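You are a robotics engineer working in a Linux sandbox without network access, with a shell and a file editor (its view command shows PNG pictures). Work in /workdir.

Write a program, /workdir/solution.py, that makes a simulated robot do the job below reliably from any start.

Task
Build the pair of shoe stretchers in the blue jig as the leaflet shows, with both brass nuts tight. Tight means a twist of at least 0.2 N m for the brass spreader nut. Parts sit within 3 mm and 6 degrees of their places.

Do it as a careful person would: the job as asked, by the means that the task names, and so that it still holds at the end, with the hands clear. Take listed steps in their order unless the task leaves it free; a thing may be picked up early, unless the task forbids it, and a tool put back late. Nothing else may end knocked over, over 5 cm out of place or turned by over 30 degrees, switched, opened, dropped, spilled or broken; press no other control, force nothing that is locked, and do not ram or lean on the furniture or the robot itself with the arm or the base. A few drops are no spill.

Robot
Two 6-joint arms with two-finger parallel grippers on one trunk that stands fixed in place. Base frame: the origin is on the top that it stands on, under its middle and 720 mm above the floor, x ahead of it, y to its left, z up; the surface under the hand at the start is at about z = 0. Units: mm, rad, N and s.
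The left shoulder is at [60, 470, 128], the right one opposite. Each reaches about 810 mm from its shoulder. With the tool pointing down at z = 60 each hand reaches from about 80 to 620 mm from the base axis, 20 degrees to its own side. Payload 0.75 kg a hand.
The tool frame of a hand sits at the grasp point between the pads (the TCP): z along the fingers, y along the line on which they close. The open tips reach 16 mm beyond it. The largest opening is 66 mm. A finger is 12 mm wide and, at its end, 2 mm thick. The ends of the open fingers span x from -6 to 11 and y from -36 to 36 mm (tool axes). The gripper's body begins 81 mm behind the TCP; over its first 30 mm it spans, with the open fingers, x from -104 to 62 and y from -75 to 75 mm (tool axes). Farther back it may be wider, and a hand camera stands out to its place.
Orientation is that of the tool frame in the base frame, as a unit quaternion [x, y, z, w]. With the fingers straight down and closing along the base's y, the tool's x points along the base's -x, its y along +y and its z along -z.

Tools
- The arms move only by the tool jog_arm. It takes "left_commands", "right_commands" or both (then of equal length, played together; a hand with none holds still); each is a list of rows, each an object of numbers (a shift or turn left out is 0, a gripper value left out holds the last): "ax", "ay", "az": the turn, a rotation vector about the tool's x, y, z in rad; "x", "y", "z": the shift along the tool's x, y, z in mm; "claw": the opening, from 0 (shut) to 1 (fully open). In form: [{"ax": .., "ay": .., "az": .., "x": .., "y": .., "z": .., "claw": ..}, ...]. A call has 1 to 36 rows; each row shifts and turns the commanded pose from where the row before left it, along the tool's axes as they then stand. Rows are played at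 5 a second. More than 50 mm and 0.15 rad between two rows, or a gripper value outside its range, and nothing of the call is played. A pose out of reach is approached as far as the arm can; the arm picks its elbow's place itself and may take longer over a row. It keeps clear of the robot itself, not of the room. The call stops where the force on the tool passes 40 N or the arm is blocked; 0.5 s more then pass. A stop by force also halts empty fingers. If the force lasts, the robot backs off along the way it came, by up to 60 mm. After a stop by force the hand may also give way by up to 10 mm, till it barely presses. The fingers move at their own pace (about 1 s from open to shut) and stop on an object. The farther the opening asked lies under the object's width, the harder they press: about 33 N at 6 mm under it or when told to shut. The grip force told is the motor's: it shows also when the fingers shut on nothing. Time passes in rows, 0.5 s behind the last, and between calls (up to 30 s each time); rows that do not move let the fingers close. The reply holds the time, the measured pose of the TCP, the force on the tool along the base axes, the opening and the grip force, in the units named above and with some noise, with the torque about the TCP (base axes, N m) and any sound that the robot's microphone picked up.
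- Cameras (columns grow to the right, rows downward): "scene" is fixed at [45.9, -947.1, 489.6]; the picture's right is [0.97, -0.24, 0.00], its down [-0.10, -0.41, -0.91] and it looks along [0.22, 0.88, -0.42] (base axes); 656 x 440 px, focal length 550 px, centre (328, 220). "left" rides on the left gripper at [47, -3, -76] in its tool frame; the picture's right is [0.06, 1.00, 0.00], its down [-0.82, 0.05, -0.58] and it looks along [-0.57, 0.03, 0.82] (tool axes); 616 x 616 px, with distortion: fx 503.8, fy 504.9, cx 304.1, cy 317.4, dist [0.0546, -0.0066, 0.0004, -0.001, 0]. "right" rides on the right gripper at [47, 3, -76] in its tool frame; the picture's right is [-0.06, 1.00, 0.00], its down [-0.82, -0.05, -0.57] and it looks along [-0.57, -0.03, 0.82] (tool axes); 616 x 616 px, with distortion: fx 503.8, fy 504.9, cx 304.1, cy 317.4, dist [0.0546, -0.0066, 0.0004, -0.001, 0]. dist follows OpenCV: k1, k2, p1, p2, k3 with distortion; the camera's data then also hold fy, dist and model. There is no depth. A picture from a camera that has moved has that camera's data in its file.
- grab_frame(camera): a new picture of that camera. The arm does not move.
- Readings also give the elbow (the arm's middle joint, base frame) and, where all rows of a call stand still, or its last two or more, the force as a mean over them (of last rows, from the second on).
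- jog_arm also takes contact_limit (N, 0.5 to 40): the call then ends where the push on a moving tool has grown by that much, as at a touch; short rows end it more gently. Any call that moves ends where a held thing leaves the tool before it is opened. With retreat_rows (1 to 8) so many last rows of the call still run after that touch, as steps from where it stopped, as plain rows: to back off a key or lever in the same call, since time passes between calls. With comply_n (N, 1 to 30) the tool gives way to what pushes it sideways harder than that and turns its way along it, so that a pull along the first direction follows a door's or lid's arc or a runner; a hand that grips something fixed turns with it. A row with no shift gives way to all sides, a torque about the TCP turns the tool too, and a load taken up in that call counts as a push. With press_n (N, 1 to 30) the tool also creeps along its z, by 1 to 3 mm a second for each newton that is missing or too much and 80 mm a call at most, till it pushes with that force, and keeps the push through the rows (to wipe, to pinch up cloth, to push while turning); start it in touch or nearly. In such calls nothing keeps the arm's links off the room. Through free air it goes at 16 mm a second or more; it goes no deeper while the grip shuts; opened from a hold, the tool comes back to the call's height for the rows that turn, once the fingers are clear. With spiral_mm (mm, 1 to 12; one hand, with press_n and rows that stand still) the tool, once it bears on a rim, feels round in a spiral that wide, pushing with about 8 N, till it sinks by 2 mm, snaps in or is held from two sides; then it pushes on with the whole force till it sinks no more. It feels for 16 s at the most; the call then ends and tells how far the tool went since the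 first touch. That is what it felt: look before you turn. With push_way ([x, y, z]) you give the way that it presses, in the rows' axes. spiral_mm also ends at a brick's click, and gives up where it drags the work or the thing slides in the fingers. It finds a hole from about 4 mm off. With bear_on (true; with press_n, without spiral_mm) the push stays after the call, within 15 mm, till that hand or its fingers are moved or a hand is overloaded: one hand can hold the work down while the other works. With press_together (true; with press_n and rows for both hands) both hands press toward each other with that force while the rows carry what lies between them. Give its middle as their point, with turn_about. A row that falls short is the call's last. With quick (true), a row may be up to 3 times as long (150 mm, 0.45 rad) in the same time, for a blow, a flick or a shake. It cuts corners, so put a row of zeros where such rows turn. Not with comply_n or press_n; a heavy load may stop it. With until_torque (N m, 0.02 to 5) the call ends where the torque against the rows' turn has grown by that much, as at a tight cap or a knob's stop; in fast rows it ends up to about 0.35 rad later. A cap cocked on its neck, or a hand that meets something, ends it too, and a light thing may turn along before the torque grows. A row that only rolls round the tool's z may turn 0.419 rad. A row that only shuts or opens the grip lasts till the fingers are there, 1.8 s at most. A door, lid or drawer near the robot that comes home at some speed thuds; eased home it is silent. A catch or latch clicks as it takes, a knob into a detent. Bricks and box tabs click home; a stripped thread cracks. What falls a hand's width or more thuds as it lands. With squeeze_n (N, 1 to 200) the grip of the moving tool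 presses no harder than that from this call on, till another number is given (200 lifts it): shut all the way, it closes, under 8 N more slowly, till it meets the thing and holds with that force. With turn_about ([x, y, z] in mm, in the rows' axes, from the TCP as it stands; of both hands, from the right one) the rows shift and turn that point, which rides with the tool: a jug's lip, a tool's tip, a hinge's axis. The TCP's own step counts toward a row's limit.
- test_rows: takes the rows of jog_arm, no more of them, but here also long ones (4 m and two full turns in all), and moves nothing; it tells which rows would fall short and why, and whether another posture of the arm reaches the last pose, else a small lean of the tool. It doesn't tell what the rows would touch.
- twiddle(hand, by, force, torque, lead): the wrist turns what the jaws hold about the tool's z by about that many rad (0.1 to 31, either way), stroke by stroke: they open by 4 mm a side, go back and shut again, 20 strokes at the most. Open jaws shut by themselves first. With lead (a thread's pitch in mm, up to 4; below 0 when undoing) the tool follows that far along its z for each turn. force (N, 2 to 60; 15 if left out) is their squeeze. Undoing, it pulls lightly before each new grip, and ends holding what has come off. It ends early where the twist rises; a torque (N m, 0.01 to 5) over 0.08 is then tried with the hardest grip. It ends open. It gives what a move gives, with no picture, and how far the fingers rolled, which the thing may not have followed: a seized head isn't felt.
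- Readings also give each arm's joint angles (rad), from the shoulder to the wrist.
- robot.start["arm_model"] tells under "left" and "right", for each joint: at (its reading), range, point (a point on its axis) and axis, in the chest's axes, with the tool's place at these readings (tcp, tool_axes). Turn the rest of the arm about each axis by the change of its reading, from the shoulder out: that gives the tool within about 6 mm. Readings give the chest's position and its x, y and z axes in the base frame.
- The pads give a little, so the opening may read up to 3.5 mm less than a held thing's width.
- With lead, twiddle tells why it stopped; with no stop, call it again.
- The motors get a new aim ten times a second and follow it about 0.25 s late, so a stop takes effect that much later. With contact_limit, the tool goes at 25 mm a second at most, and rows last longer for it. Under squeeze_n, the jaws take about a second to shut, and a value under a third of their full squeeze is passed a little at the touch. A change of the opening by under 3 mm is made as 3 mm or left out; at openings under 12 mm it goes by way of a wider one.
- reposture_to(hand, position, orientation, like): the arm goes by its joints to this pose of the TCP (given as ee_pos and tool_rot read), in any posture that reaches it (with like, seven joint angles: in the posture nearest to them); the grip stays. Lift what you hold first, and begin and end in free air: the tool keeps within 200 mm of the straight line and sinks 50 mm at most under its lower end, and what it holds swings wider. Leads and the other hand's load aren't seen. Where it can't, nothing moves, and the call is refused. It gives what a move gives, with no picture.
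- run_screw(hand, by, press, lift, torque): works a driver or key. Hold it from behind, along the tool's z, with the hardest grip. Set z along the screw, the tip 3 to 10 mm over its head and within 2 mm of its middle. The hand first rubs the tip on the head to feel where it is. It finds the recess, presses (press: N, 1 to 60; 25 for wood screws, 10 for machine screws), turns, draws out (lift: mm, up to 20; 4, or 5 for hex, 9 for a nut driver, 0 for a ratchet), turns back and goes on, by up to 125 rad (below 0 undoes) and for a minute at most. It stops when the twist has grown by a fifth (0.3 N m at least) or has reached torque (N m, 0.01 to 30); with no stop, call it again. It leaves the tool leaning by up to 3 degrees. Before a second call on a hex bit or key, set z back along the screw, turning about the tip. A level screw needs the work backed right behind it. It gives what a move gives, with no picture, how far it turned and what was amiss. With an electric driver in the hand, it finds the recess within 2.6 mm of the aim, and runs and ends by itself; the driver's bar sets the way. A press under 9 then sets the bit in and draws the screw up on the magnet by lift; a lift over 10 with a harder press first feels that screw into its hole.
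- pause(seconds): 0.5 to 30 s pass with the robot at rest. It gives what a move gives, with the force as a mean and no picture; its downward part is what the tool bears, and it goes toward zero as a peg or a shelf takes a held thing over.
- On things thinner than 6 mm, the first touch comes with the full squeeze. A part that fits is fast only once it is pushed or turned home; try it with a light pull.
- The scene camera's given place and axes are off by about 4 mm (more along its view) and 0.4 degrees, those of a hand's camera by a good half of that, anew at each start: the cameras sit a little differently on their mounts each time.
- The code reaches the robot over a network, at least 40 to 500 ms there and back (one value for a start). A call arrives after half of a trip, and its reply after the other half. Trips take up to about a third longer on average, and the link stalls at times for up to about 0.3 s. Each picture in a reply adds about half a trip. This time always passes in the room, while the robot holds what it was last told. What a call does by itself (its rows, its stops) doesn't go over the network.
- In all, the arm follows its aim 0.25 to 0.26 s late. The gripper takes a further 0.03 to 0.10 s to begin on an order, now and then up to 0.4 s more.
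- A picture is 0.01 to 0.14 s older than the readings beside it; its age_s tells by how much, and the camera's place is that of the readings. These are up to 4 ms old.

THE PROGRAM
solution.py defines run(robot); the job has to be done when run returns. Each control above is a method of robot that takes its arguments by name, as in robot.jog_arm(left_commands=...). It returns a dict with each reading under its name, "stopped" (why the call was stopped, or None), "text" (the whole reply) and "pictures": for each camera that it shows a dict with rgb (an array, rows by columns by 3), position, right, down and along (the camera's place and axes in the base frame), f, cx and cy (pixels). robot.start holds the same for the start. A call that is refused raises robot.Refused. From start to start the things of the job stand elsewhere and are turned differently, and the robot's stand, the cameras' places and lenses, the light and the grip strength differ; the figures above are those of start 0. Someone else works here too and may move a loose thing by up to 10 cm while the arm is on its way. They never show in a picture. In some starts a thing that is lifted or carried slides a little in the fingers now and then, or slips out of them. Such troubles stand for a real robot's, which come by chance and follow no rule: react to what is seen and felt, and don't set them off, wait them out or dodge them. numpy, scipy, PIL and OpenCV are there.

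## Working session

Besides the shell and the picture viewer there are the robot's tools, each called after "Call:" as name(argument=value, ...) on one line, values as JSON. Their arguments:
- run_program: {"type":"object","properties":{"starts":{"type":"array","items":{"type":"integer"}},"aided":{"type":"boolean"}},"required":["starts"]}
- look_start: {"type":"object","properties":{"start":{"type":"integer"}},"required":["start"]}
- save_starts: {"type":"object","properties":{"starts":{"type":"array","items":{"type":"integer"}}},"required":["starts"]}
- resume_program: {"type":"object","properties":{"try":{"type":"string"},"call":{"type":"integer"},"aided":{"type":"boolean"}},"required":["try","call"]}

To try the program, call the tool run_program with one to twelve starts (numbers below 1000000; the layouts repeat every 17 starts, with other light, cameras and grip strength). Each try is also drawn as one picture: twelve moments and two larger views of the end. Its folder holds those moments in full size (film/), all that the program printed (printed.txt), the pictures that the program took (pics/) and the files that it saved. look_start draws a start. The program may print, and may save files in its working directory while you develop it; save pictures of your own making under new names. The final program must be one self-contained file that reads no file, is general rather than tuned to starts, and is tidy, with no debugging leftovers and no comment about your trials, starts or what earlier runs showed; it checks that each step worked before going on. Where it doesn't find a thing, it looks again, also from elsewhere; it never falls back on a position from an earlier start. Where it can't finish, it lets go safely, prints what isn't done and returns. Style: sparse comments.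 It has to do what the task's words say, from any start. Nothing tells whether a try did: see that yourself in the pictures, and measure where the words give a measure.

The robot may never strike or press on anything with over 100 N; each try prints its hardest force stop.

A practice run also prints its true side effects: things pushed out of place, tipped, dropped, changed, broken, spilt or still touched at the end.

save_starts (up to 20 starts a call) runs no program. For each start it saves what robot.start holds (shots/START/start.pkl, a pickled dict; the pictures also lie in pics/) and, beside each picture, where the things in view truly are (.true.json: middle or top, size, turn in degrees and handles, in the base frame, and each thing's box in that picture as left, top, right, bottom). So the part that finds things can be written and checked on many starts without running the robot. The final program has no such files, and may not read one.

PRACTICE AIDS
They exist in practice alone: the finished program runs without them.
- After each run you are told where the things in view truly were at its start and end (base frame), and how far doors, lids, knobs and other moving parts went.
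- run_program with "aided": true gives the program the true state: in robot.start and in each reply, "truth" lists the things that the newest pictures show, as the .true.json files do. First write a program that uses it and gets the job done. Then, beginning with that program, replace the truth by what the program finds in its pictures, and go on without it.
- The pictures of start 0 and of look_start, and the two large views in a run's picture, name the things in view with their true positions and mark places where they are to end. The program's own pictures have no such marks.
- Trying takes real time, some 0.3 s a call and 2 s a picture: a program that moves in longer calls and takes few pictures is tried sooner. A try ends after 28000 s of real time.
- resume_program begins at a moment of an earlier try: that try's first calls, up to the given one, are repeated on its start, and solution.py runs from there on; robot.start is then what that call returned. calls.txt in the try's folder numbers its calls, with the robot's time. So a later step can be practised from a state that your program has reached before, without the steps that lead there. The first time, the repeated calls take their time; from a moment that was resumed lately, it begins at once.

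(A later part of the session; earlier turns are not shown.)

```bash
cd /workdir/my; wc -l src/*; cat src/a_geometry.py src/b_shapes.py
```

```text
   80 src/a_geometry.py
  192 src/b_shapes.py
  257 src/c_arm.py
  259 src/d_vision.py
  279 src/e_parts.py
  200 src/f_cell.py
  121 src/g_plan.py
  559 src/h_job.py
 1947 total
"""Builds the two shoe stretchers in the jig.

Each arm calibrates itself on the jig, finds the parts by fitting their outlines to its pictures, and sets
them in place in the leaflet's order. Lengths are in mm. The work frame has its origin on the table under the
middle of the jig, x toward the toe end and z up.
"""
import collections
import contextlib
import functools
import itertools

import cv2
import numpy as np
from scipy.spatial import ConvexHull
from scipy.spatial.transform import Rotation

cv2.setNumThreads(1)
X, Y, Z = np.eye(3)


def LOG(*a):
    pass


class Trouble(Exception):
    """A step went wrong and has to be tried again."""


# ---------------------------------------------------------------- poses

def make(position=(0, 0, 0), rotation=np.eye(3)):
    position, rotation = np.asarray(position, float), np.asarray(rotation, float)
    pose = np.zeros(np.broadcast_shapes(position.shape[:-1], rotation.shape[:-2]) + (4, 4))
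    pose[..., :3, :3], pose[..., :3, 3], pose[..., 3, 3] = rotation, position, 1
    return pose


def shift(x=0.0, y=0.0, z=0.0):
    return make((x, y, z))


def turn(axis, angle):
    angle = np.asarray(angle, float)[..., None, None]
    k = np.cross(np.eye(3), axis)
    return make(rotation=np.eye(3) + np.sin(angle) * k + (1 - np.cos(angle)) * (k @ k))


def inv(pose):
    back = np.swapaxes(pose[..., :3, :3], -1, -2)
    return make(-(back @ pose[..., :3, 3:])[..., 0], back)


def apply(pose, points):
    return points @ np.swapaxes(pose[..., :3, :3], -1, -2) + (pose[..., None, :3, 3] if pose.ndim > 2 else pose[:3, 3])


def exp6(twist):
    return make(twist[..., :3], Rotation.from_rotvec(twist[..., 3:]).as_matrix())


def log6(pose):
    return np.concatenate([pose[..., :3, 3], Rotation.from_matrix(pose[..., :3, :3]).as_rotvec()], -1)


def norm(v):
    return np.linalg.norm(v, axis=-1)


def unit(v):
    return v / norm(v)[..., None]


def stiffness(*sigmas):
    return np.diag(1 / np.array(sigmas, float) ** 2)


def degrees(start, stop, step):
    return np.radians(np.arange(start, stop + step / 2, step))


# ---------------------------------------------------------------- shapes

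def box(x0, x1, y0, y1):
    return np.array([[x0, y0], [x1, y0], [x1, y1], [x0, y1]], float)


def ring(x, y, radius, count=16):
    a = np.arange(count) * 2 * np.pi / count
    return np.c_[x + radius * np.cos(a), y + radius * np.sin(a)]


def rounded(x0, x1, y0, y1, radius):
    a = degrees(180, 270, 22.5)
    centres = box(x0 + radius, x1 - radius, y0 + radius, y1 - radius)
    return np.vstack([c + radius * np.c_[np.cos(a + k * np.pi / 2), np.sin(a + k * np.pi / 2)]
                      for k, c in enumerate(centres)])


def at(outline, *heights):
    return np.vstack([np.c_[outline, np.full(len(outline), float(z))] for z in heights])


def planes_of(points):
    return np.unique(np.round(ConvexHull(points).equations, 5), axis=0)


def outside(planes, points):
    """How far each point lies outside a convex solid, at least."""
    return (points @ planes[:, :3].T + planes[:, 3]).max(-1)


def skin(points, spacing):
    """Points spread over the hull of the given ones."""
    found = []
    for corners in points[ConvexHull(points).simplices]:
        n = int(norm(corners - np.roll(corners, 1, 0)).max() / spacing * 1.5) + 1
        i, j = np.triu_indices(n + 1)
        found.append(np.c_[i, j - i, n - j] / n @ corners)
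    found = np.vstack([points] + found)
    return found[np.unique(np.round(found / spacing), axis=0, return_index=True)[1]]


class Shape:
    """Convex solids together with the edges that can show in a picture."""

    def __init__(self):
        self.solids, self.corners, self.lines, self.holes, self.tint = [], [], [], [], None

    def solid(self, points, sharp=50, drawn=True):
        hull = ConvexHull(points)
        self.solids.append(planes_of(points))
        self.corners.append(points[hull.vertices])
        normals = hull.equations[:, :3]
        for face, k in itertools.product(range(len(normals) if drawn else 0), range(3)):
            other, ends = hull.neighbors[face, k], points[np.delete(hull.simplices[face], k)]
            bend = normals[face] @ normals[other]
            if other > face and bend < 0.999999:
                self.line(*ends, normals[face], normals[other], bend < np.cos(np.radians(sharp)))
        return self

    def line(self, a, b, normal, other, sharp=True):
        stops = np.linspace(a, b, int(np.ceil(norm(b - a) / 12)) + 1)
        self.lines += [np.r_[p, q, normal, other, sharp] for p, q in zip(stops, stops[1:])]

    def loop(self, points, normal):
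        for a, b in zip(points, np.roll(points, -1, 0)):
            self.line(a, b, normal, normal)
        return self

    def bore(self, x, y, radius, dark=False):
        rim, planes = ring(x, y, radius), self.solids[0]
        upper = planes[planes[:, 2] > 0.05]
        top = (-(rim @ upper[:, :2].T + upper[:, 3]) / upper[:, 2]).min(1)
        if dark:
            self.holes += [(np.array([x, y, top.mean()]), Z, radius), (np.array([x, y, 0]), -Z, radius)]
        return self.loop(np.c_[rim, top], Z).loop(at(rim, 0), -Z)

    def include(self, other, offset):
        self.solids += [planes_of(points + offset) for points in other.corners]
        self.corners += [points + offset for points in other.corners]
        self.lines += list(other.edges + np.r_[offset, offset, np.zeros(7)])

    def edges(self):
        return np.array(self.lines)

    def hull(self):
        points = np.vstack(self.corners)
        return points[ConvexHull(points).vertices]

    def middle(self):
        return (self.hull.min(0) + self.hull.max(0)) / 2

    def radius(self):
        return norm(self.hull - self.middle).max()

    def surface(self):
        return np.vstack([skin(points, 3.0) for points in self.corners])

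    def sparse(self):
        return skin(self.hull, 8.0)

    def envelope(self):
        ways = unit(np.array([v for v in itertools.product((-2, -1, 0, 1, 2), repeat=3) if np.gcd.reduce(v) == 1]))
        return np.c_[ways, -(ways @ self.hull.T).max(1)]

    def hides(self, eye, points):
        hidden = np.zeros(len(points), bool)
        for planes in self.solids:
            a = planes[:, :3] @ eye + planes[:, 3] + 0.25
            b = points @ planes[:, :3].T + planes[:, 3] + 0.25
            t = a / np.where(a == b, 1e-9, a - b)
            enter = np.where((a > 0) & (b <= 0), t, 0).max(1)
            leave = np.where((a <= 0) & (b > 0), t, 1).min(1)
            hidden |= (enter < leave) & ~((a > 0) & (b > 0)).any(1)
        return hidden


def spine_shape():
    shape = Shape().solid(at(rounded(0, 57.85, -14.7, 14.7, 4.3), 0, 4))
    shape.solid(at(rounded(132.2, 205.8, -29.7, 29.7, 4.3), 0, 4))
    for x in (51.7, 133.4):
        shape.solid(at(box(x, x + 4.5, -13.85, 13.85), 3, 20.9))
    for y in (-8.53, 8.53):
        shape.solid(at(ring(y, 14.9, 4.55, 20), 54.7, 134.4)[:, [2, 0, 1]])
    for x, y, top in ((9.8, 0, 30.5), (34.8, 0, 30.5), (157.9, -25, 30.5), (157.9, 25, 30.5), (196, -23, 24.3),
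                      (196, 23, 24.3)):
        shape.solid(np.vstack([at(ring(x, y, 3), 3, top - 3.1), at(ring(x, y, 1.6), top)]))
    return shape.solid(np.vstack([at(ring(170, 0, 3), 3, 55.9), at(ring(170, 0, 2), 57.4)]))


def toe_shape(hand):
    section = np.array([(0, 0), (.9, 0), (.97, .2), (1, .33), (.96, .58), (.86, .76), (.66, .93), (.45, .99), (0, 1)])
    stations = ((0, 28.9, 33.4), (17.8, 32.5, 33.4), (44.1, 33, 33.3), (61.1, 30.65, 29.6), (76.7, 26.4, 24.5),
                (89.7, 20.2, 19.3), (100, 12, 14.2), (105.2, 3.7, 9.25))
    points = np.vstack([at(section * [hand * width, height], x)[:, [2, 0, 1]] for x, width, height in stations])
    return Shape().solid(points).bore(18, 15 * hand, 3.5, True).bore(56, 13 * hand, 3.5, True)


def heel_shape():
    a, points = degrees(-90, 90, 15), []
    for z, half, length, bend in ((0, 20.55, 52.55, 30.4), (5.15, 22.8, 54.65, 32.5), (27.4, 22.5, 54.3, 31.85),
                                  (38.3, 20.25, 51.85, 30.35), (42.3, 17.1, 48, 28)):
        back = np.c_[-bend - (length - bend) * np.cos(a), half * np.sin(a)]
        points.append(at(np.vstack([back, [[0, half - 0.8], [0, 0.8 - half]]]), z))
    return Shape().solid(np.vstack(points)).bore(-15.1, 0, 3.5, True).bore(-40.1, 0, 3.5, True)


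def wedge_shape():
    shape = Shape().solid(at(rounded(-15, 15, -20, 20, 5), 18, 26.9))
    shape.solid(np.vstack([at(box(-15, 15, -6.65, 6.65), 0), at(box(-15, 15, -9.45, 9.45), 18.4)]))
    return shape.bore(0, 0, 3.8)


def nut_shape():
    return Shape().solid(at(ring(0, 0, 12.85, 32), 0, 12)).bore(0, 0, 3.3)


TABLE, MAT, JIG_TOP, POCKET_FLOOR, STATION, TABLE_EDGE = 0.7, 11.0, 25.0, 21.8, 55.0, 525.0
JIG_RIM = rounded(-135, 135, -104.9, 104.9, 7.8)
JIG = Shape().solid(at(JIG_RIM, MAT, JIG_TOP), sharp=180)


def bench_shape():
    shape = Shape().solid(at(JIG_RIM, MAT, JIG_TOP), drawn=False).loop(at(JIG_RIM, JIG_TOP), Z)
    for y, (x0, x1, half) in itertools.product((-STATION, STATION), ((12.4, 88.95, 31.25), (-119.55, -59.1, 16.25))):
        rim = at(box(x0, x1, y - half, y + half), JIG_TOP)
        for a, b, wall in zip(rim, np.roll(rim, -1, 0), (Y, -X, -Y, X)):
            shape.line(a, b, wall, Z)
    return shape.loop(at(box(-146.4, 146.1, -416.6, 416.6), MAT - 0.25), Z)


BENCH = bench_shape()
PEGS = Shape().solid(at(ring(0, 365, 2.7, 8), MAT, 23)).solid(at(ring(75, 365, 2.7, 8), MAT, 23))
BOARD = at(box(-150, 150, -420, 420), -50, MAT)

MAX_OPENING, FINGERTIP, PAD_MIDDLE = 66.0, 16.0, 2.5
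FINGER = np.vstack([at(box(-3.5, 8.5, 0, 2), 16), at(box(-25, 30, 1, 23), -44), at(box(-19, 24, 1, 25), -74)])
HAND_BODY = [at(box(-22, 27, -76, 76), -72, -98), at(box(25, 62, -14, 14), -63, -90),
             at(box(-108, -22, -23, 23), -80, -128), at(box(-32, 32, -42, 42), -95, -230)]


def fingers(opening):
    return [(FINGER + Y * opening / 2) * [1, side, 1] for side in (-1, 1)]
```

```bash
cd /workdir/my; cat src/c_arm.py src/d_vision.py
```

```text
# ---------------------------------------------------------------- arms

UPPER_ARM, FOREARM, HAND = np.array([59.55, 0, 300]), 300.0, 199.75
LOWEST = np.array([-2.95, -1.72, 0.42, -2.9, 0.3, -2.93])
HIGHEST = np.array([2.95, 1.15, 2.95, 2.9, 2.1, 2.93])
PLAY = np.array([5, 11.5, 9, 3, 1, 4.3]) / 1000
DROOP = np.array([0, 18, 0, 0, 0, 0]) / 1000
SWAY = np.array([10, 0, 0, 8, 0, 8]) / 1000
ROLL_LIMIT = 2.75
TRAVEL = np.array([2, 2, 1.5, 1, 1, 0.7])
DOWN = turn(Y, np.pi)
CALIBRATION_PRIOR = stiffness(*[0.04] * 6, 30, 30, 6, 0.008, 0.008, 0.06, *[2.5] * 3, *[0.005] * 3)
VIEW_NOISE = np.diag(np.array([0.3] * 3 + [0.001] * 3) ** 2)


def forward(q, side):
    """The tool's pose seen from the shoulder."""
    q = np.moveaxis(q, -1, 0)
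    return (turn(Z, -side * q[0]) @ turn(Y, q[1]) @ make(UPPER_ARM) @ turn(Y, q[2]) @ shift(z=FOREARM)
            @ turn(Z, -side * q[3]) @ turn(Y, q[4]) @ shift(z=HAND) @ turn(Z, -side * q[5]))


def inverse(pose, side):
    wrist = pose[..., :3, 3] - HAND * pose[..., :3, 2]
    heading, upper = np.arctan2(wrist[..., 1], wrist[..., 0]), norm(UPPER_ARM)
    bend = np.arccos(np.clip((norm(wrist) ** 2 - upper ** 2 - FOREARM ** 2) / (2 * upper * FOREARM), -1, 1))
    crook = np.arctan2(UPPER_ARM[0], UPPER_ARM[2])
    lean = (np.arctan2(norm(wrist[..., :2]), wrist[..., 2]) - crook
            - np.arctan2(FOREARM * np.sin(bend), upper + FOREARM * np.cos(bend)))
    m = inv(turn(Z, heading) @ turn(Y, lean + bend + crook)) @ pose
    return np.stack([-side * heading, lean, bend + crook, -side * np.arctan2(m[..., 1, 2], m[..., 0, 2]),
                     np.arccos(np.clip(m[..., 2, 2], -1, 1)), -side * np.arctan2(m[..., 2, 1], -m[..., 2, 0])], -1)


def way_in(tool):
    """The direction nearest to straight up along which the fingers can leave a part."""
    return unit(Z - tool[2, 1] * tool[:3, 1])


def camera_pose(picture):
    axes = np.array([picture['right'], picture['down'], picture['along']]).T
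    return make(picture['position'], Rotation.from_matrix(axes).as_matrix())


class Arm:
    """One arm. Its joint offsets, its place and its camera's mount are learnt from pictures of the bench."""

    def __init__(self, robot, name):
        self.robot, self.name, self.side = robot, name, 1 if name == 'left' else -1
        reply = robot.pause(seconds=1)
        angles = np.delete(reply[name + '_joint angles'], 2)
        self.shoulder = np.array(reply[name + '_ee_pos']) - forward(angles, self.side)[:3, 3]
        self.read(reply)
        self.sag, self.approaches = np.zeros(6), 0
        self.restart()
        self.base = make(self.shoulder)
        self.first = self.picture()
        self.mount = inv(self.base @ forward(self.q, self.side)) @ camera_pose(self.first)
        self.errors, self.spread, self.sightings = np.zeros(18), np.linalg.inv(CALIBRATION_PRIOR), []
        self.load, self.width, self.mat_tones, self.mat = None, 0.0, [], np.zeros(3, np.float32)

    def read(self, reply):
        pose = forward(np.delete(reply[self.name + '_joint angles'], 2), self.side)
        pose[:3, 3] = reply[self.name + '_ee_pos'] - self.shoulder
        self.q, self.opening = inverse(pose, self.side), reply[self.name + '_gripper_width']
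        self.twist = -pose[:3, 2] @ reply[self.name + '_moment']
        return reply

    def call(self, control, **arguments):
        try:
            return self.read(getattr(self.robot, control)(**arguments))
        except self.robot.Refused as refusal:
            self.restart()
            raise Trouble(f'the robot refused a move: {refusal}')

    @property
    def calibrated(self):
        return len(self.sightings) >= 9

    @property
    def dropped(self):
        return self.load and self.opening < self.width - 6

    def picture(self):
        return self.robot.grab_frame(camera=self.name)['pictures'][self.name]

    def joints_at(self, picture):
        return inverse(make(-self.shoulder) @ camera_pose(picture) @ inv(self.mount), self.side)

    @property
    def root(self):
        return self.base @ exp6(self.errors[6:12])

    @property
    def eye(self):
        return self.mount @ exp6(self.errors[12:])

    def tool(self, q=None):
        return self.root @ forward((self.q if q is None else q) + self.errors[:6], self.side)

    def solve(self, pose):
        """Joint readings for tool poses, and how far they keep from the joints' limits."""
        q = inverse(inv(self.root) @ pose, self.side) - self.errors[:6]
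        low, high = np.minimum(q, q + self.errors[:6]), np.maximum(q, q + self.errors[:6])
        return q, np.minimum(low - LOWEST, HIGHEST - high).min(-1)

    def camera_model(self, q):
        """Camera poses at these readings, and their change with each calibration value."""
        e = (self.errors + np.vstack([np.zeros(18), np.eye(18) * 1e-5]))
        poses = ((self.base @ exp6(e[:, 6:12])) @ forward(q[:, None] + e[:, :6], self.side)
                 @ (self.mount @ exp6(e[:, 12:])))
        change = log6((inv(poses[:, :1]) @ poses[:, 1:]).reshape(-1, 4, 4)).reshape(-1, 18, 6) / 1e-5
        return poses[:, 0], np.swapaxes(change, 1, 2)

    def doubt(self, cameras, jacobians):
        """The covariance of these camera poses, and how many pixels the bench may seem out of place from them."""
        spread = jacobians @ self.spread @ np.swapaxes(jacobians, 1, 2) + VIEW_NOISE
        sigma = np.sqrt(np.diagonal(spread, axis1=1, axis2=2))
        angle = sigma[:, 3:5].max(1) + sigma[:, :3].max(1) / np.maximum(cameras[:, 2, 3] - MAT, 60)
        return spread, 2 * self.first['f'] * angle

    def learn(self, q, camera, information):
        weight = np.linalg.inv(np.linalg.inv(information + 1e-6 * np.eye(6)) + VIEW_NOISE)
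        self.sightings.append((q, camera, weight))
        q, cameras, weights = map(np.array, zip(*self.sightings))
        trust = np.ones(len(q))
        for _ in range(4):
            poses, jacobian = self.camera_model(q)
            miss = log6(inv(poses) @ cameras)
            weighted = np.swapaxes(jacobian, 1, 2) @ weights * trust[:, None, None]
            self.spread = np.linalg.inv(CALIBRATION_PRIOR + (weighted @ jacobian).sum(0))
            step = self.spread @ (np.einsum('nij,nj->i', weighted, miss) - CALIBRATION_PRIOR @ self.errors)
            self.errors = self.errors + step
            miss -= jacobian @ step
            trust = 1 / (1 + np.einsum('ni,nij,nj->n', miss, weights, miss) / 25)

    def jog(self, rows, **options):
        return self.call('jog_arm', **{self.name + '_commands': rows}, **options)

    def restart(self):
        self.command, self.aim, self.way = self.q.copy(), self.q.copy(), np.zeros(6)

    def follow(self, path, opening=None, gain=1.0, **options):
        """Go through joint readings, leading each joint by its sag and, the way it moves, by its friction's play.

        The sag is corrected by this share of what is missed at the end; with none, the hand may be touching.
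        """
        run, rows, start = np.zeros(6), [], self.command
        for q in path:
            move = np.where(np.abs(q - self.aim) > 0.0008, q - self.aim, 0)
            self.way, run = np.where(move, np.sign(move), self.way), np.where(move * run < 0, 0, run) + move
            self.aim = self.aim + move
            command = self.aim + self.sag + self.way * PLAY - DROOP * np.sin(self.aim[1] + 0.2)
            for count in itertools.count(int(np.abs(move).max() / 0.2) + 1):
                poses = forward(np.linspace(self.command, command, count + 1), self.side)
                steps = log6(inv(poses[:-1]) @ poses[1:])
                if norm(steps[:, :3]).max() <= 45 and norm(steps[:, 3:]).max() <= 0.145:
                    break
            rows += [dict(zip(('x', 'y', 'z', 'ax', 'ay', 'az'), map(float, step))) for step in steps]
            self.command = command
        if opening is not None:
            rows[0]['claw'] = float(np.clip(opening / MAX_OPENING, 0, 1))
        for first in range(0, len(rows), 36):
            reply = self.jog(rows[first:first + 36], **options)
            if reply['stopped'] and 'contact_limit' in options and not self.dropped:
                line = np.linspace(start, self.command, 100)
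                self.restart()
                self.command = line[norm((self.tool(line) - self.tool())[:, :3, 3]).argmin()]
                LOG('touch')
                return
            if reply['stopped']:
                self.restart()
                raise Trouble(f'the {self.name} arm was stopped on its way')
            if self.dropped:
                raise Trouble(f'the {self.load.kind.name} has slipped out')
        LOG('arrived', self.name, gain, self.lag.round(1), *(v.round(4).tolist() for v in (self.q, self.command - self.q, run)))
        if 'out of reach' in reply['text']:
            short = norm(self.lag) > 6 or f'row {len(rows) - first}:' in reply['text']
            LOG('short', short, [line for line in reply['text'].split('\n') if 'out of reach' in line])
            if short:
                self.restart()
                raise Trouble(f'the {self.name} arm does not reach that far')
        elif gain and norm(self.lag) > 18:
            self.sag = np.zeros(6)
            raise Trouble(f'the {self.name} arm is held up by something')
        else:
            self.sag = np.clip(self.sag + gain * np.clip(np.abs(run) / 0.008, 0, 1) * (self.aim - self.q), -0.05, 0.05)
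        self.approaches *= gain < 1

    @property
    def lag(self):
        return (self.tool() - self.tool(self.aim))[:3, 3]

    def glide(self, target, step=12.0, **options):
        """Go in a straight line."""
        start = self.tool(self.aim)
        twist = log6(inv(start) @ target)
        count = int(max(norm(twist[:3]) / step, norm(twist[3:]) / 0.1)) + 1
        path, margin = self.solve(start @ exp6(np.linspace(0, twist, count + 1)[1:]))
        if margin.min() < -0.1 or np.abs(np.diff([self.aim, *path], axis=0)).max() > 1:
            raise Trouble(f'the {self.name} arm cannot go that way')
        self.follow(path, **options)

    def settle(self, target, up, points, tolerance, depth=4.0, tries=5):
        """Come down onto a pose, always in the same way, till these points of the tool's frame are in place."""
        path = self.solve(make(np.outer((8, 18, 18, 15, 12, 9, 6, 3, 0), up)) @ target)[0]
        path += np.outer((0, 1, 1, 0.67, 0.33, 0, 0, 0, 0), SWAY)
        for _ in range(tries):
            self.follow(path[int(self.over(target) > -1.5):], gain=0.9 / min(self.approaches + 1, 3.5))
            self.approaches += 1
            miss = apply(self.tool(), points) - apply(target, points)
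            LOG('settle', self.approaches, miss.ravel())
            if norm(miss[:, :2]).max() < tolerance and abs(miss[0, 2]) < depth:
                break

    def lower(self, target, way=Z):
        """Go down gently to a pose, and a little on if the joints stick short of it. Tells what is left."""
        self.glide(target, 3, gain=0, contact_limit=16)
        if 2.5 < self.lag[2] < 5.5:
            self.glide(make(-2.5 * way) @ target, 1.3, gain=0, contact_limit=16)
        return self.over(target)

    def creep(self, target, band):
        """Go down in small steps till the tool is no more than a band's height over a pose."""
        for _ in range(8):
            if self.over(target) > band and self.lag[2] < 10:
                step = np.clip(self.over(target) - band - 1.5, 1.3, 9)
                self.glide(shift(z=-step) @ self.tool(self.aim), 3, gain=0, contact_limit=16)

    def over(self, pose):
        return self.tool()[2, 3] - pose[2, 3]

    def relax(self):
        """Take the strain off the joints, so that the hand stays where it is when it lets go."""
        self.aim, self.way = self.q.copy(), np.zeros(6)
        self.follow([self.aim], gain=0)

    def withdraw(self, distance=55, gain=1.0):
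        self.glide(make(distance * way_in(self.tool())) @ self.tool(self.aim), 7, gain=gain)

    def roll(self, angle, opening=None):
        """Turn the hand about its own axis, clockwise as seen from behind."""
        count = int(abs(angle) / 0.41) + 1
        row = {'az': float(angle / count), **({} if opening is None else {'claw': opening / MAX_OPENING})}
        if self.jog([row] * count)['stopped']:
            self.restart()
            raise Trouble(f'the {self.name} hand was stopped in a turn')
        self.command[5] -= self.side * angle
        self.aim[5] -= self.side * angle

    def room_to_roll(self, way):
        return ROLL_LIMIT + way * self.side * self.aim[5]

    def grip(self, opening):
        self.jog([{'claw': float(np.clip(opening / MAX_OPENING, 0, 1))}])


# ---------------------------------------------------------------- pictures

TINTS = ('steel', 'cedar', 'black', 'brass')
CONTRASTS = {'cedar': ('steel', 'black'), 'black': ('cedar', 'brass'), 'brass': ('steel', 'cedar', 'black')}


@functools.lru_cache
def lens_maps(f, fy, cx, cy, distortion, size):
    given, ideal = (np.array([[f, 0, cx], [0, v, cy], [0, 0, 1]]) for v in (fy, f))
    return cv2.initUndistortRectifyMap(given, np.array(distortion, float), None, ideal, size, cv2.CV_32FC1)


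def sample(image, pixels, method=cv2.INTER_LINEAR):
    pixels = pixels.astype(np.float32)
    return cv2.remap(image, pixels[..., 0], pixels[..., 1], method, borderMode=cv2.BORDER_REPLICATE)


class View:
    """A hand camera's picture, free of distortion, with the fingers masked out."""

    def __init__(self, arm, picture):
        self.focal, self.centre = picture['f'], np.array([picture['cx'], picture['cy']])
        self.size = picture['rgb'].shape[1::-1]
        maps = lens_maps(self.focal, picture['fy'], *self.centre, tuple(picture['dist']), self.size)
        self.image = cv2.GaussianBlur(cv2.remap(picture['rgb'], *maps, cv2.INTER_CUBIC), (0, 0), 0.7)
        self.arm, self.q, self.opening, self.sighting = arm, arm.joints_at(picture), arm.opening, None
        self.update()

    def update(self):
        self.pose = self.arm.tool(self.q) @ self.arm.eye
        if self.sighting:
            _, camera, weight = self.sighting
            self.pose = self.pose @ exp6(VIEW_NOISE @ weight @ log6(inv(self.pose) @ camera))
        self.tool, self.screened = self.pose @ inv(self.arm.eye), (None, None)
        hidden = np.zeros(self.size[::-1], np.uint8)
        for finger in fingers(self.opening):
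            cv2.fillConvexPoly(hidden, cv2.convexHull(self.project(apply(self.tool, finger)).astype(np.int32)), 1)
        doubt = np.sqrt(np.diag(self.arm.spread)[12:14].max())
        hidden = cv2.dilate(hidden, np.ones((int(9 + 10 * doubt),) * 2, np.uint8))
        self.free = np.pad(hidden[14:-14, 14:-14] == 0, 14)

    def project(self, points):
        local = (points - self.pose[:3, 3]) @ self.pose[:3, :3]
        return local[..., :2] / np.maximum(local[..., 2:], 5) * self.focal + self.centre

    def rays(self, pixels):
        flat = (pixels - self.centre) / self.focal
        return unit(np.concatenate([flat, np.ones_like(flat[..., :1])], -1)) @ self.pose[:3, :3].T

    def on_plane(self, pixels, height):
        rays = self.rays(pixels)
        return self.pose[:3, 3] + rays * (height - self.pose[2, 3]) / np.minimum(rays[..., 2:], -0.05)

    def sees(self, points):
        cells = np.clip(np.round(self.project(points)), 0, np.array(self.size) - 1).astype(int)
        return self.free[cells[..., 1], cells[..., 0]] & ((points - self.pose[:3, 3]) @ self.pose[:3, 2] > 15)

    def blueness(self):
        light = np.log(self.image + np.float32(8))
        return cv2.GaussianBlur(light[..., 2] - light[..., 0], (0, 0), 1)

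    def tones(self, points):
        """Redness, brightness and blueness where these points show."""
        light = np.log(sample(self.image, self.project(points)) + np.float32(4))
        return light - light[..., 1:2] * np.float32([1, 0, 1])

    def evidence(self, points, tint):
        """From -1 to 1, whether the points show in this tint; 0 where the picture cannot tell."""
        tones, behind = self.tones(points), sample(self.known, self.project(points), cv2.INTER_NEAREST)
        red, bright, blue = np.moveaxis(tones - self.arm.mat, -1, 0)
        glare = np.clip((tones[..., 1] + np.maximum(tones[..., 0], 0) - np.log(236)) / 0.04, 0, 1)
        pale = np.minimum((blue + 0.11) / 0.04, (0.2 - red) / 0.04)
        grey = np.minimum(pale, (red - 0.035) / 0.02)
        white = np.where(behind, -1, np.minimum(pale, (bright - min(0.5, np.log(235) - self.arm.mat[1])) / 0.05))
        cedar = (red + 0.45 * blue - 0.185) / 0.04
        value = {'cedar': cedar, 'steel': np.maximum(grey, white),
                 'brass': np.maximum((-blue - 1.3 * red - 0.14) / 0.06, white),
                 'black': np.maximum(np.minimum(grey, (-0.15 - bright) / 0.1),
                                     np.minimum((-1.1 - bright) / 0.2, -cedar)),
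                 'table': np.minimum(np.minimum(red - 0.12, -0.1 - blue) / 0.02, -cedar)}[tint]
        telling = self.shows(points) & np.isin(behind, [0] + [TINTS.index(t) + 1 for t in CONTRASTS.get(tint, ())])
        return (np.clip(value, -1 if tint == 'black' else glare - 1, 1) * telling).astype(np.float32)

    def cover(self, things, furniture):
        """Note the tint and the distance of known things in the picture. What lies beyond the table counts as hidden."""
        eye, cells = self.pose[:3, 3], np.array(self.size) // 4
        if self.screened[0] is not furniture:
            pixels = np.stack(np.meshgrid(*[np.arange(3.5, n, 8) for n in self.size]), -1)
            points = self.on_plane(pixels.reshape(-1, 2), 1)
            off = furniture.hides(eye, points) | (np.abs(points[:, :2]) > (370, TABLE_EDGE)).any(1)
            self.screened = furniture, cv2.resize(off.reshape(pixels.shape[:2]).astype(np.uint8), self.size)
        self.known, nearest = self.screened[1] * np.uint8(9), np.full(cells[::-1], 1e3, np.float32)
        for shape, pose in sorted(things, key=lambda thing: TINTS.index(thing[0].tint)):
            points = apply(pose, shape.surface)
            spots = (self.project(points) // 4).astype(int)
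            inside = ((spots >= 0) & (spots < cells)).all(1) & ((points - eye) @ self.pose[:3, 2] > 5)
            if inside.any():
                np.minimum.at(nearest, tuple(spots[inside].T[::-1]), norm(points[inside] - eye).astype(np.float32))
                for corners in shape.corners:
                    outline = cv2.convexHull(self.project(apply(pose, corners)).astype(np.int32))
                    cv2.fillConvexPoly(self.known, outline, TINTS.index(shape.tint) + 1)
        self.known = cv2.dilate(self.known, np.ones((5, 5), np.uint8))
        nearest = cv2.resize(cv2.erode(nearest, np.ones((5, 5))), self.size, interpolation=cv2.INTER_NEAREST)
        self.clear = np.where(self.known == 0, 1e4, np.where(self.known == 9, 0, nearest)).astype(np.float32)

    def shows(self, points):
        """Whether the points lie in the picture with nothing known in front of them."""
        clear = sample(self.clear, self.project(points), cv2.INTER_NEAREST)
        return self.sees(points) & (norm(points - self.pose[:3, 3]) < clear)

    def outline(self, shape, pose, blockers=(), step=4):
        """Visible points on the shape's edges, with their pixels and the edges' outward normals."""
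        eye, edges = apply(inv(pose), self.pose[:3, 3]), shape.edges
        toward = unit(eye - edges[:, :3])
        front, other = (toward * edges[:, 6:9]).sum(1), (toward * edges[:, 9:12]).sum(1)
        edges = edges[(front * other < 0) | (edges[:, 12] > 0) & (np.minimum(front, other) > 0.15)]
        ends = apply(pose, edges[:, :6].reshape(-1, 3))
        near = self.sees(ends).reshape(-1, 2).any(1)
        if not near.any():
            return np.zeros((0, 3)), np.zeros((0, 2)), np.zeros((0, 2))
        edges, (a, b) = edges[near], np.swapaxes(self.project(ends).reshape(-1, 2, 2)[near], 0, 1)
        length = norm(b - a) + 1e-9
        total = np.r_[0, np.cumsum(length)]
        along = np.arange(step / 2, total[-1], step)
        i = np.searchsorted(total, along) - 1
        t = ((along - total[i]) / length[i])[:, None]
        local = edges[i, :3] * (1 - t) + edges[i, 3:6] * t
        points = apply(pose, local)
        pixels, normals = self.project(points), (b - a)[i][:, ::-1] * [1, -1] / length[i, None]
        outward = self.project(apply(pose, local + 0.2 * (edges[i, 6:9] + edges[i, 9:12]))) - pixels
        normals *= np.where((outward * normals).sum(1) < 0, -1, 1)[:, None]
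        shown = self.unhidden(points, self.sees(points) & ~shape.hides(eye, local), blockers)
        return points[shown], pixels[shown], normals[shown]

    def unhidden(self, points, shown, blockers):
        for blocker, place in blockers:
            back = inv(place)
            origin, ray = apply(back, self.pose[:3, 3]), unit(points - self.pose[:3, 3]) @ place[:3, :3]
            close = shown & (norm(np.cross(blocker.middle - origin, ray)) < blocker.radius)
            if close.any():
                shown[close] = ~blocker.hides(origin, apply(back, points[close]))
        return shown

    def nearest_edges(self, pixels, normals, span, mask=None):
        """Offsets along the normals to the likeliest edge, and how distinct each is."""
        reach = np.arange(-int(span) - 2, int(span) + 3.0)
        line = pixels[:, None] + normals[:, None] * reach[:, None]
        aside = normals[:, None, ::-1] * [1.2, -1.2]
        profile = sum(sample(self.image if mask is None else mask, line + k * aside) / 3 for k in (-1, 0, 1))
        slope = (profile[:, 2:] - profile[:, :-2]) / 2
        slope = norm(slope) if mask is None else np.maximum(-slope, 0)
        peaks = (slope[:, 1:-1] >= slope[:, :-2]) & (slope[:, 1:-1] > slope[:, 2:])
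        k = (peaks * np.sqrt(slope[:, 1:-1]) * np.exp(-1.5 * (reach[2:-2] / span) ** 2)).argmax(1)
        rows = np.arange(len(k))
        before, top, after = (slope[rows, k + i] for i in range(3))
        weight = peaks[rows, k] * np.clip(top / 3 - 0.4, 0, 1)
        offset = reach[k + 2] + 0.5 * (before - after) / np.minimum(before - 2 * top + after, -1e-6)
        return np.where(weight > 0, offset, 0), weight

    def nearest_holes(self, shape, pose, span):
        """The shape's open holes, the pixel offsets to the likeliest dark spot near each, and how distinct that is."""
        for middle, normal, radius in shape.holes:
            point = apply(pose, middle)
            toward = self.pose[:3, 3] - point
            if unit(toward) @ pose[:3, :3] @ normal > 0.5 and self.sees(point + at(ring(0, 0, radius, 4), 0)).all():
                cell = radius * self.focal / norm(toward) / 4
                half = int(min(span / cell, 16))
                offsets = np.moveaxis(np.mgrid[-half - 12:half + 13, -half - 12:half + 13], 0, -1) * cell
                light = np.log(sample(self.image, self.project(point) + offsets)[..., 0] + np.float32(8))
                darkness = (cv2.GaussianBlur(light, (0, 0), 5) - cv2.GaussianBlur(light, (0, 0), 2.2))[12:-12, 12:-12]
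                offsets = offsets[12:-12, 12:-12]
                best = np.unravel_index((darkness * np.exp(-0.7 * (norm(offsets) / span) ** 2)).argmax(), darkness.shape)
                yield point, offsets[best], np.clip(darkness[best] / 0.15 - 1, 0, 1)

    def pull(self, points, normals):
        """How far each point's pixel moves along its normal when the point moves."""
        local = (points - self.pose[:3, 3]) @ self.pose[:3, :3]
        depth = local[:, 2:]
        return np.c_[normals, -(normals * local[:, :2]).sum(1, keepdims=True) / depth] * self.focal / depth \
            @ self.pose[:3, :3].T


def align(shape, pose, views, spans, prior, pivot=None, blockers=(), mask=None):
    """Move a shape onto the edges in the pictures. Gives its pose, the share of edges found and the information."""
    pivot = make(apply(pose, shape.middle)) if pivot is None else pivot
    start, total = inv(pivot) @ pose, np.eye(4)
    for span in spans:
        rows = []
        for view in views:
            points, pixels, normals = view.outline(shape, pose, blockers, 4 if span < 6 else 6)
            if len(points):
                found = np.c_[points, normals, np.column_stack(view.nearest_edges(pixels, normals, span, mask)), np.ones(len(points))]
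                for point, offset, distinct in view.nearest_holes(shape, pose, 3 * span) if span > 4 else ():
                    found = np.vstack([found] + [[*point, *way, offset @ way, 150 * distinct, 4] for way in np.eye(2)])
                pull = view.pull(found[:, :3], found[:, 3:5]) @ pivot[:3, :3]
                rows.append(np.c_[pull, np.cross(apply(inv(pivot), found[:, :3]), pull), found[:, 5:]])
        if sum(map(len, rows)) < 12:
            return pose, 0.0, np.zeros((6, 6))
        rows = np.vstack(rows)
        jacobian, offset, distinct = rows[:, :6] / rows[:, 8:], rows[:, 6] / rows[:, 8], rows[:, 7]
        step, scale, gone = np.zeros(6), max(span / 2, 0.6), log6(total)
        for _ in range(6):
            weighted = jacobian.T * distinct / (1 + ((offset - jacobian @ step) / scale) ** 2) ** 2 / (2 * scale) ** 2
            information = weighted @ jacobian
            step = np.linalg.solve(information + prior, weighted @ offset - prior @ gone)
            scale = max(scale * 0.75, span / 8, 0.6)
        total = exp6(step) @ total
        pose = pivot @ total @ start
    return pose, (distinct / (1 + (offset - jacobian @ step) ** 4)).mean(), information


def find_jig(view):
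    """The pose of the blue rectangle that the picture shows, or None."""
    cells = np.stack(np.meshgrid(np.arange(20, 700, 4.0), np.arange(-400, 400, 4.0), indexing='ij'), -1)
    points = np.dstack([cells, np.full(cells.shape[:2], JIG_TOP)])
    seen = view.sees(points).astype(np.float32)
    blue = sample(view.blueness(), view.project(points)) * seen
    offsets = np.stack(np.meshgrid(*[np.arange(-216, 217, 4.0)] * 2, [0.0], indexing='ij'), -1)[:, :, 0]
    best = (0.12, None)
    for yaw in degrees(-30, 30, 3):
        beyond = (np.abs(apply(turn(Z, -yaw), offsets)[..., :2]) - JIG_RIM.max(0)).max(-1)
        inner, outer = (beyond < 0).astype(np.float32), ((beyond > 0) & (beyond < 30)).astype(np.float32)
        (a, count), (b, rim) = ([cv2.filter2D(m, -1, k, borderType=0) for m in (blue, seen)] for k in (inner, outer))
        contrast = (a / (count + 1) - b / (rim + 1)) * (count > 0.6 * inner.sum()) * (rim > 0.4 * outer.sum())
        peak = np.unravel_index(contrast.argmax(), contrast.shape)
        if contrast[peak] > best[0]:
            best = (contrast[peak], shift(*cells[peak]) @ turn(Z, yaw))
    return best[1]


def calibrate(view, blockers):
    """Teach the arm what the bench's edges in this picture tell."""
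    arm, pose = view.arm, np.eye(4)
    (spread,), (span,) = arm.doubt(*arm.camera_model(view.q[None]))
    prior = np.linalg.inv(spread * 4)
    if span > 12:
        blue, probes = view.blueness(), at(np.mgrid[-120:121:20, -240:241:20].reshape(2, -1).T, JIG_TOP)
        probes = probes[view.sees(probes)]
        on, off = np.abs(probes[:, 1]) < 90, np.abs(probes[:, 1]) > 120
        if min(on.sum(), off.sum()) < 12:
            return False
        values = sample(blue, view.project(probes)[None])[0]
        level = (np.percentile(values[on], 60) + np.percentile(values[off], 65)) / 2
        mask = cv2.GaussianBlur(np.clip((blue - level) * 800 + 50, 0, 100), (0, 0), 1)
        pose = align(JIG, pose, [view], np.geomspace(min(span, 60), 6, 6), prior, view.pose, blockers, mask)[0]
    pivot = view.pose
    pose, score, information = align(BENCH, pose, [view], (min(span, 5), 3, 2.5), prior, pivot, blockers)
    if score < (0.75 if span > 8 else 0.55):
        return False
    arm.learn(view.q, inv(pose) @ pivot, information)
    view.sighting = arm.sightings[-1]
    view.update()
    probes = at(np.mgrid[-130:131:30, 125:400:30].reshape(2, -1).T * [1, arm.side], MAT)
    if view.sees(probes).any():
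        arm.mat_tones.append(view.tones(probes[None])[0, view.sees(probes)])
        arm.mat = np.median(np.vstack(arm.mat_tones), 0)
    return True
```

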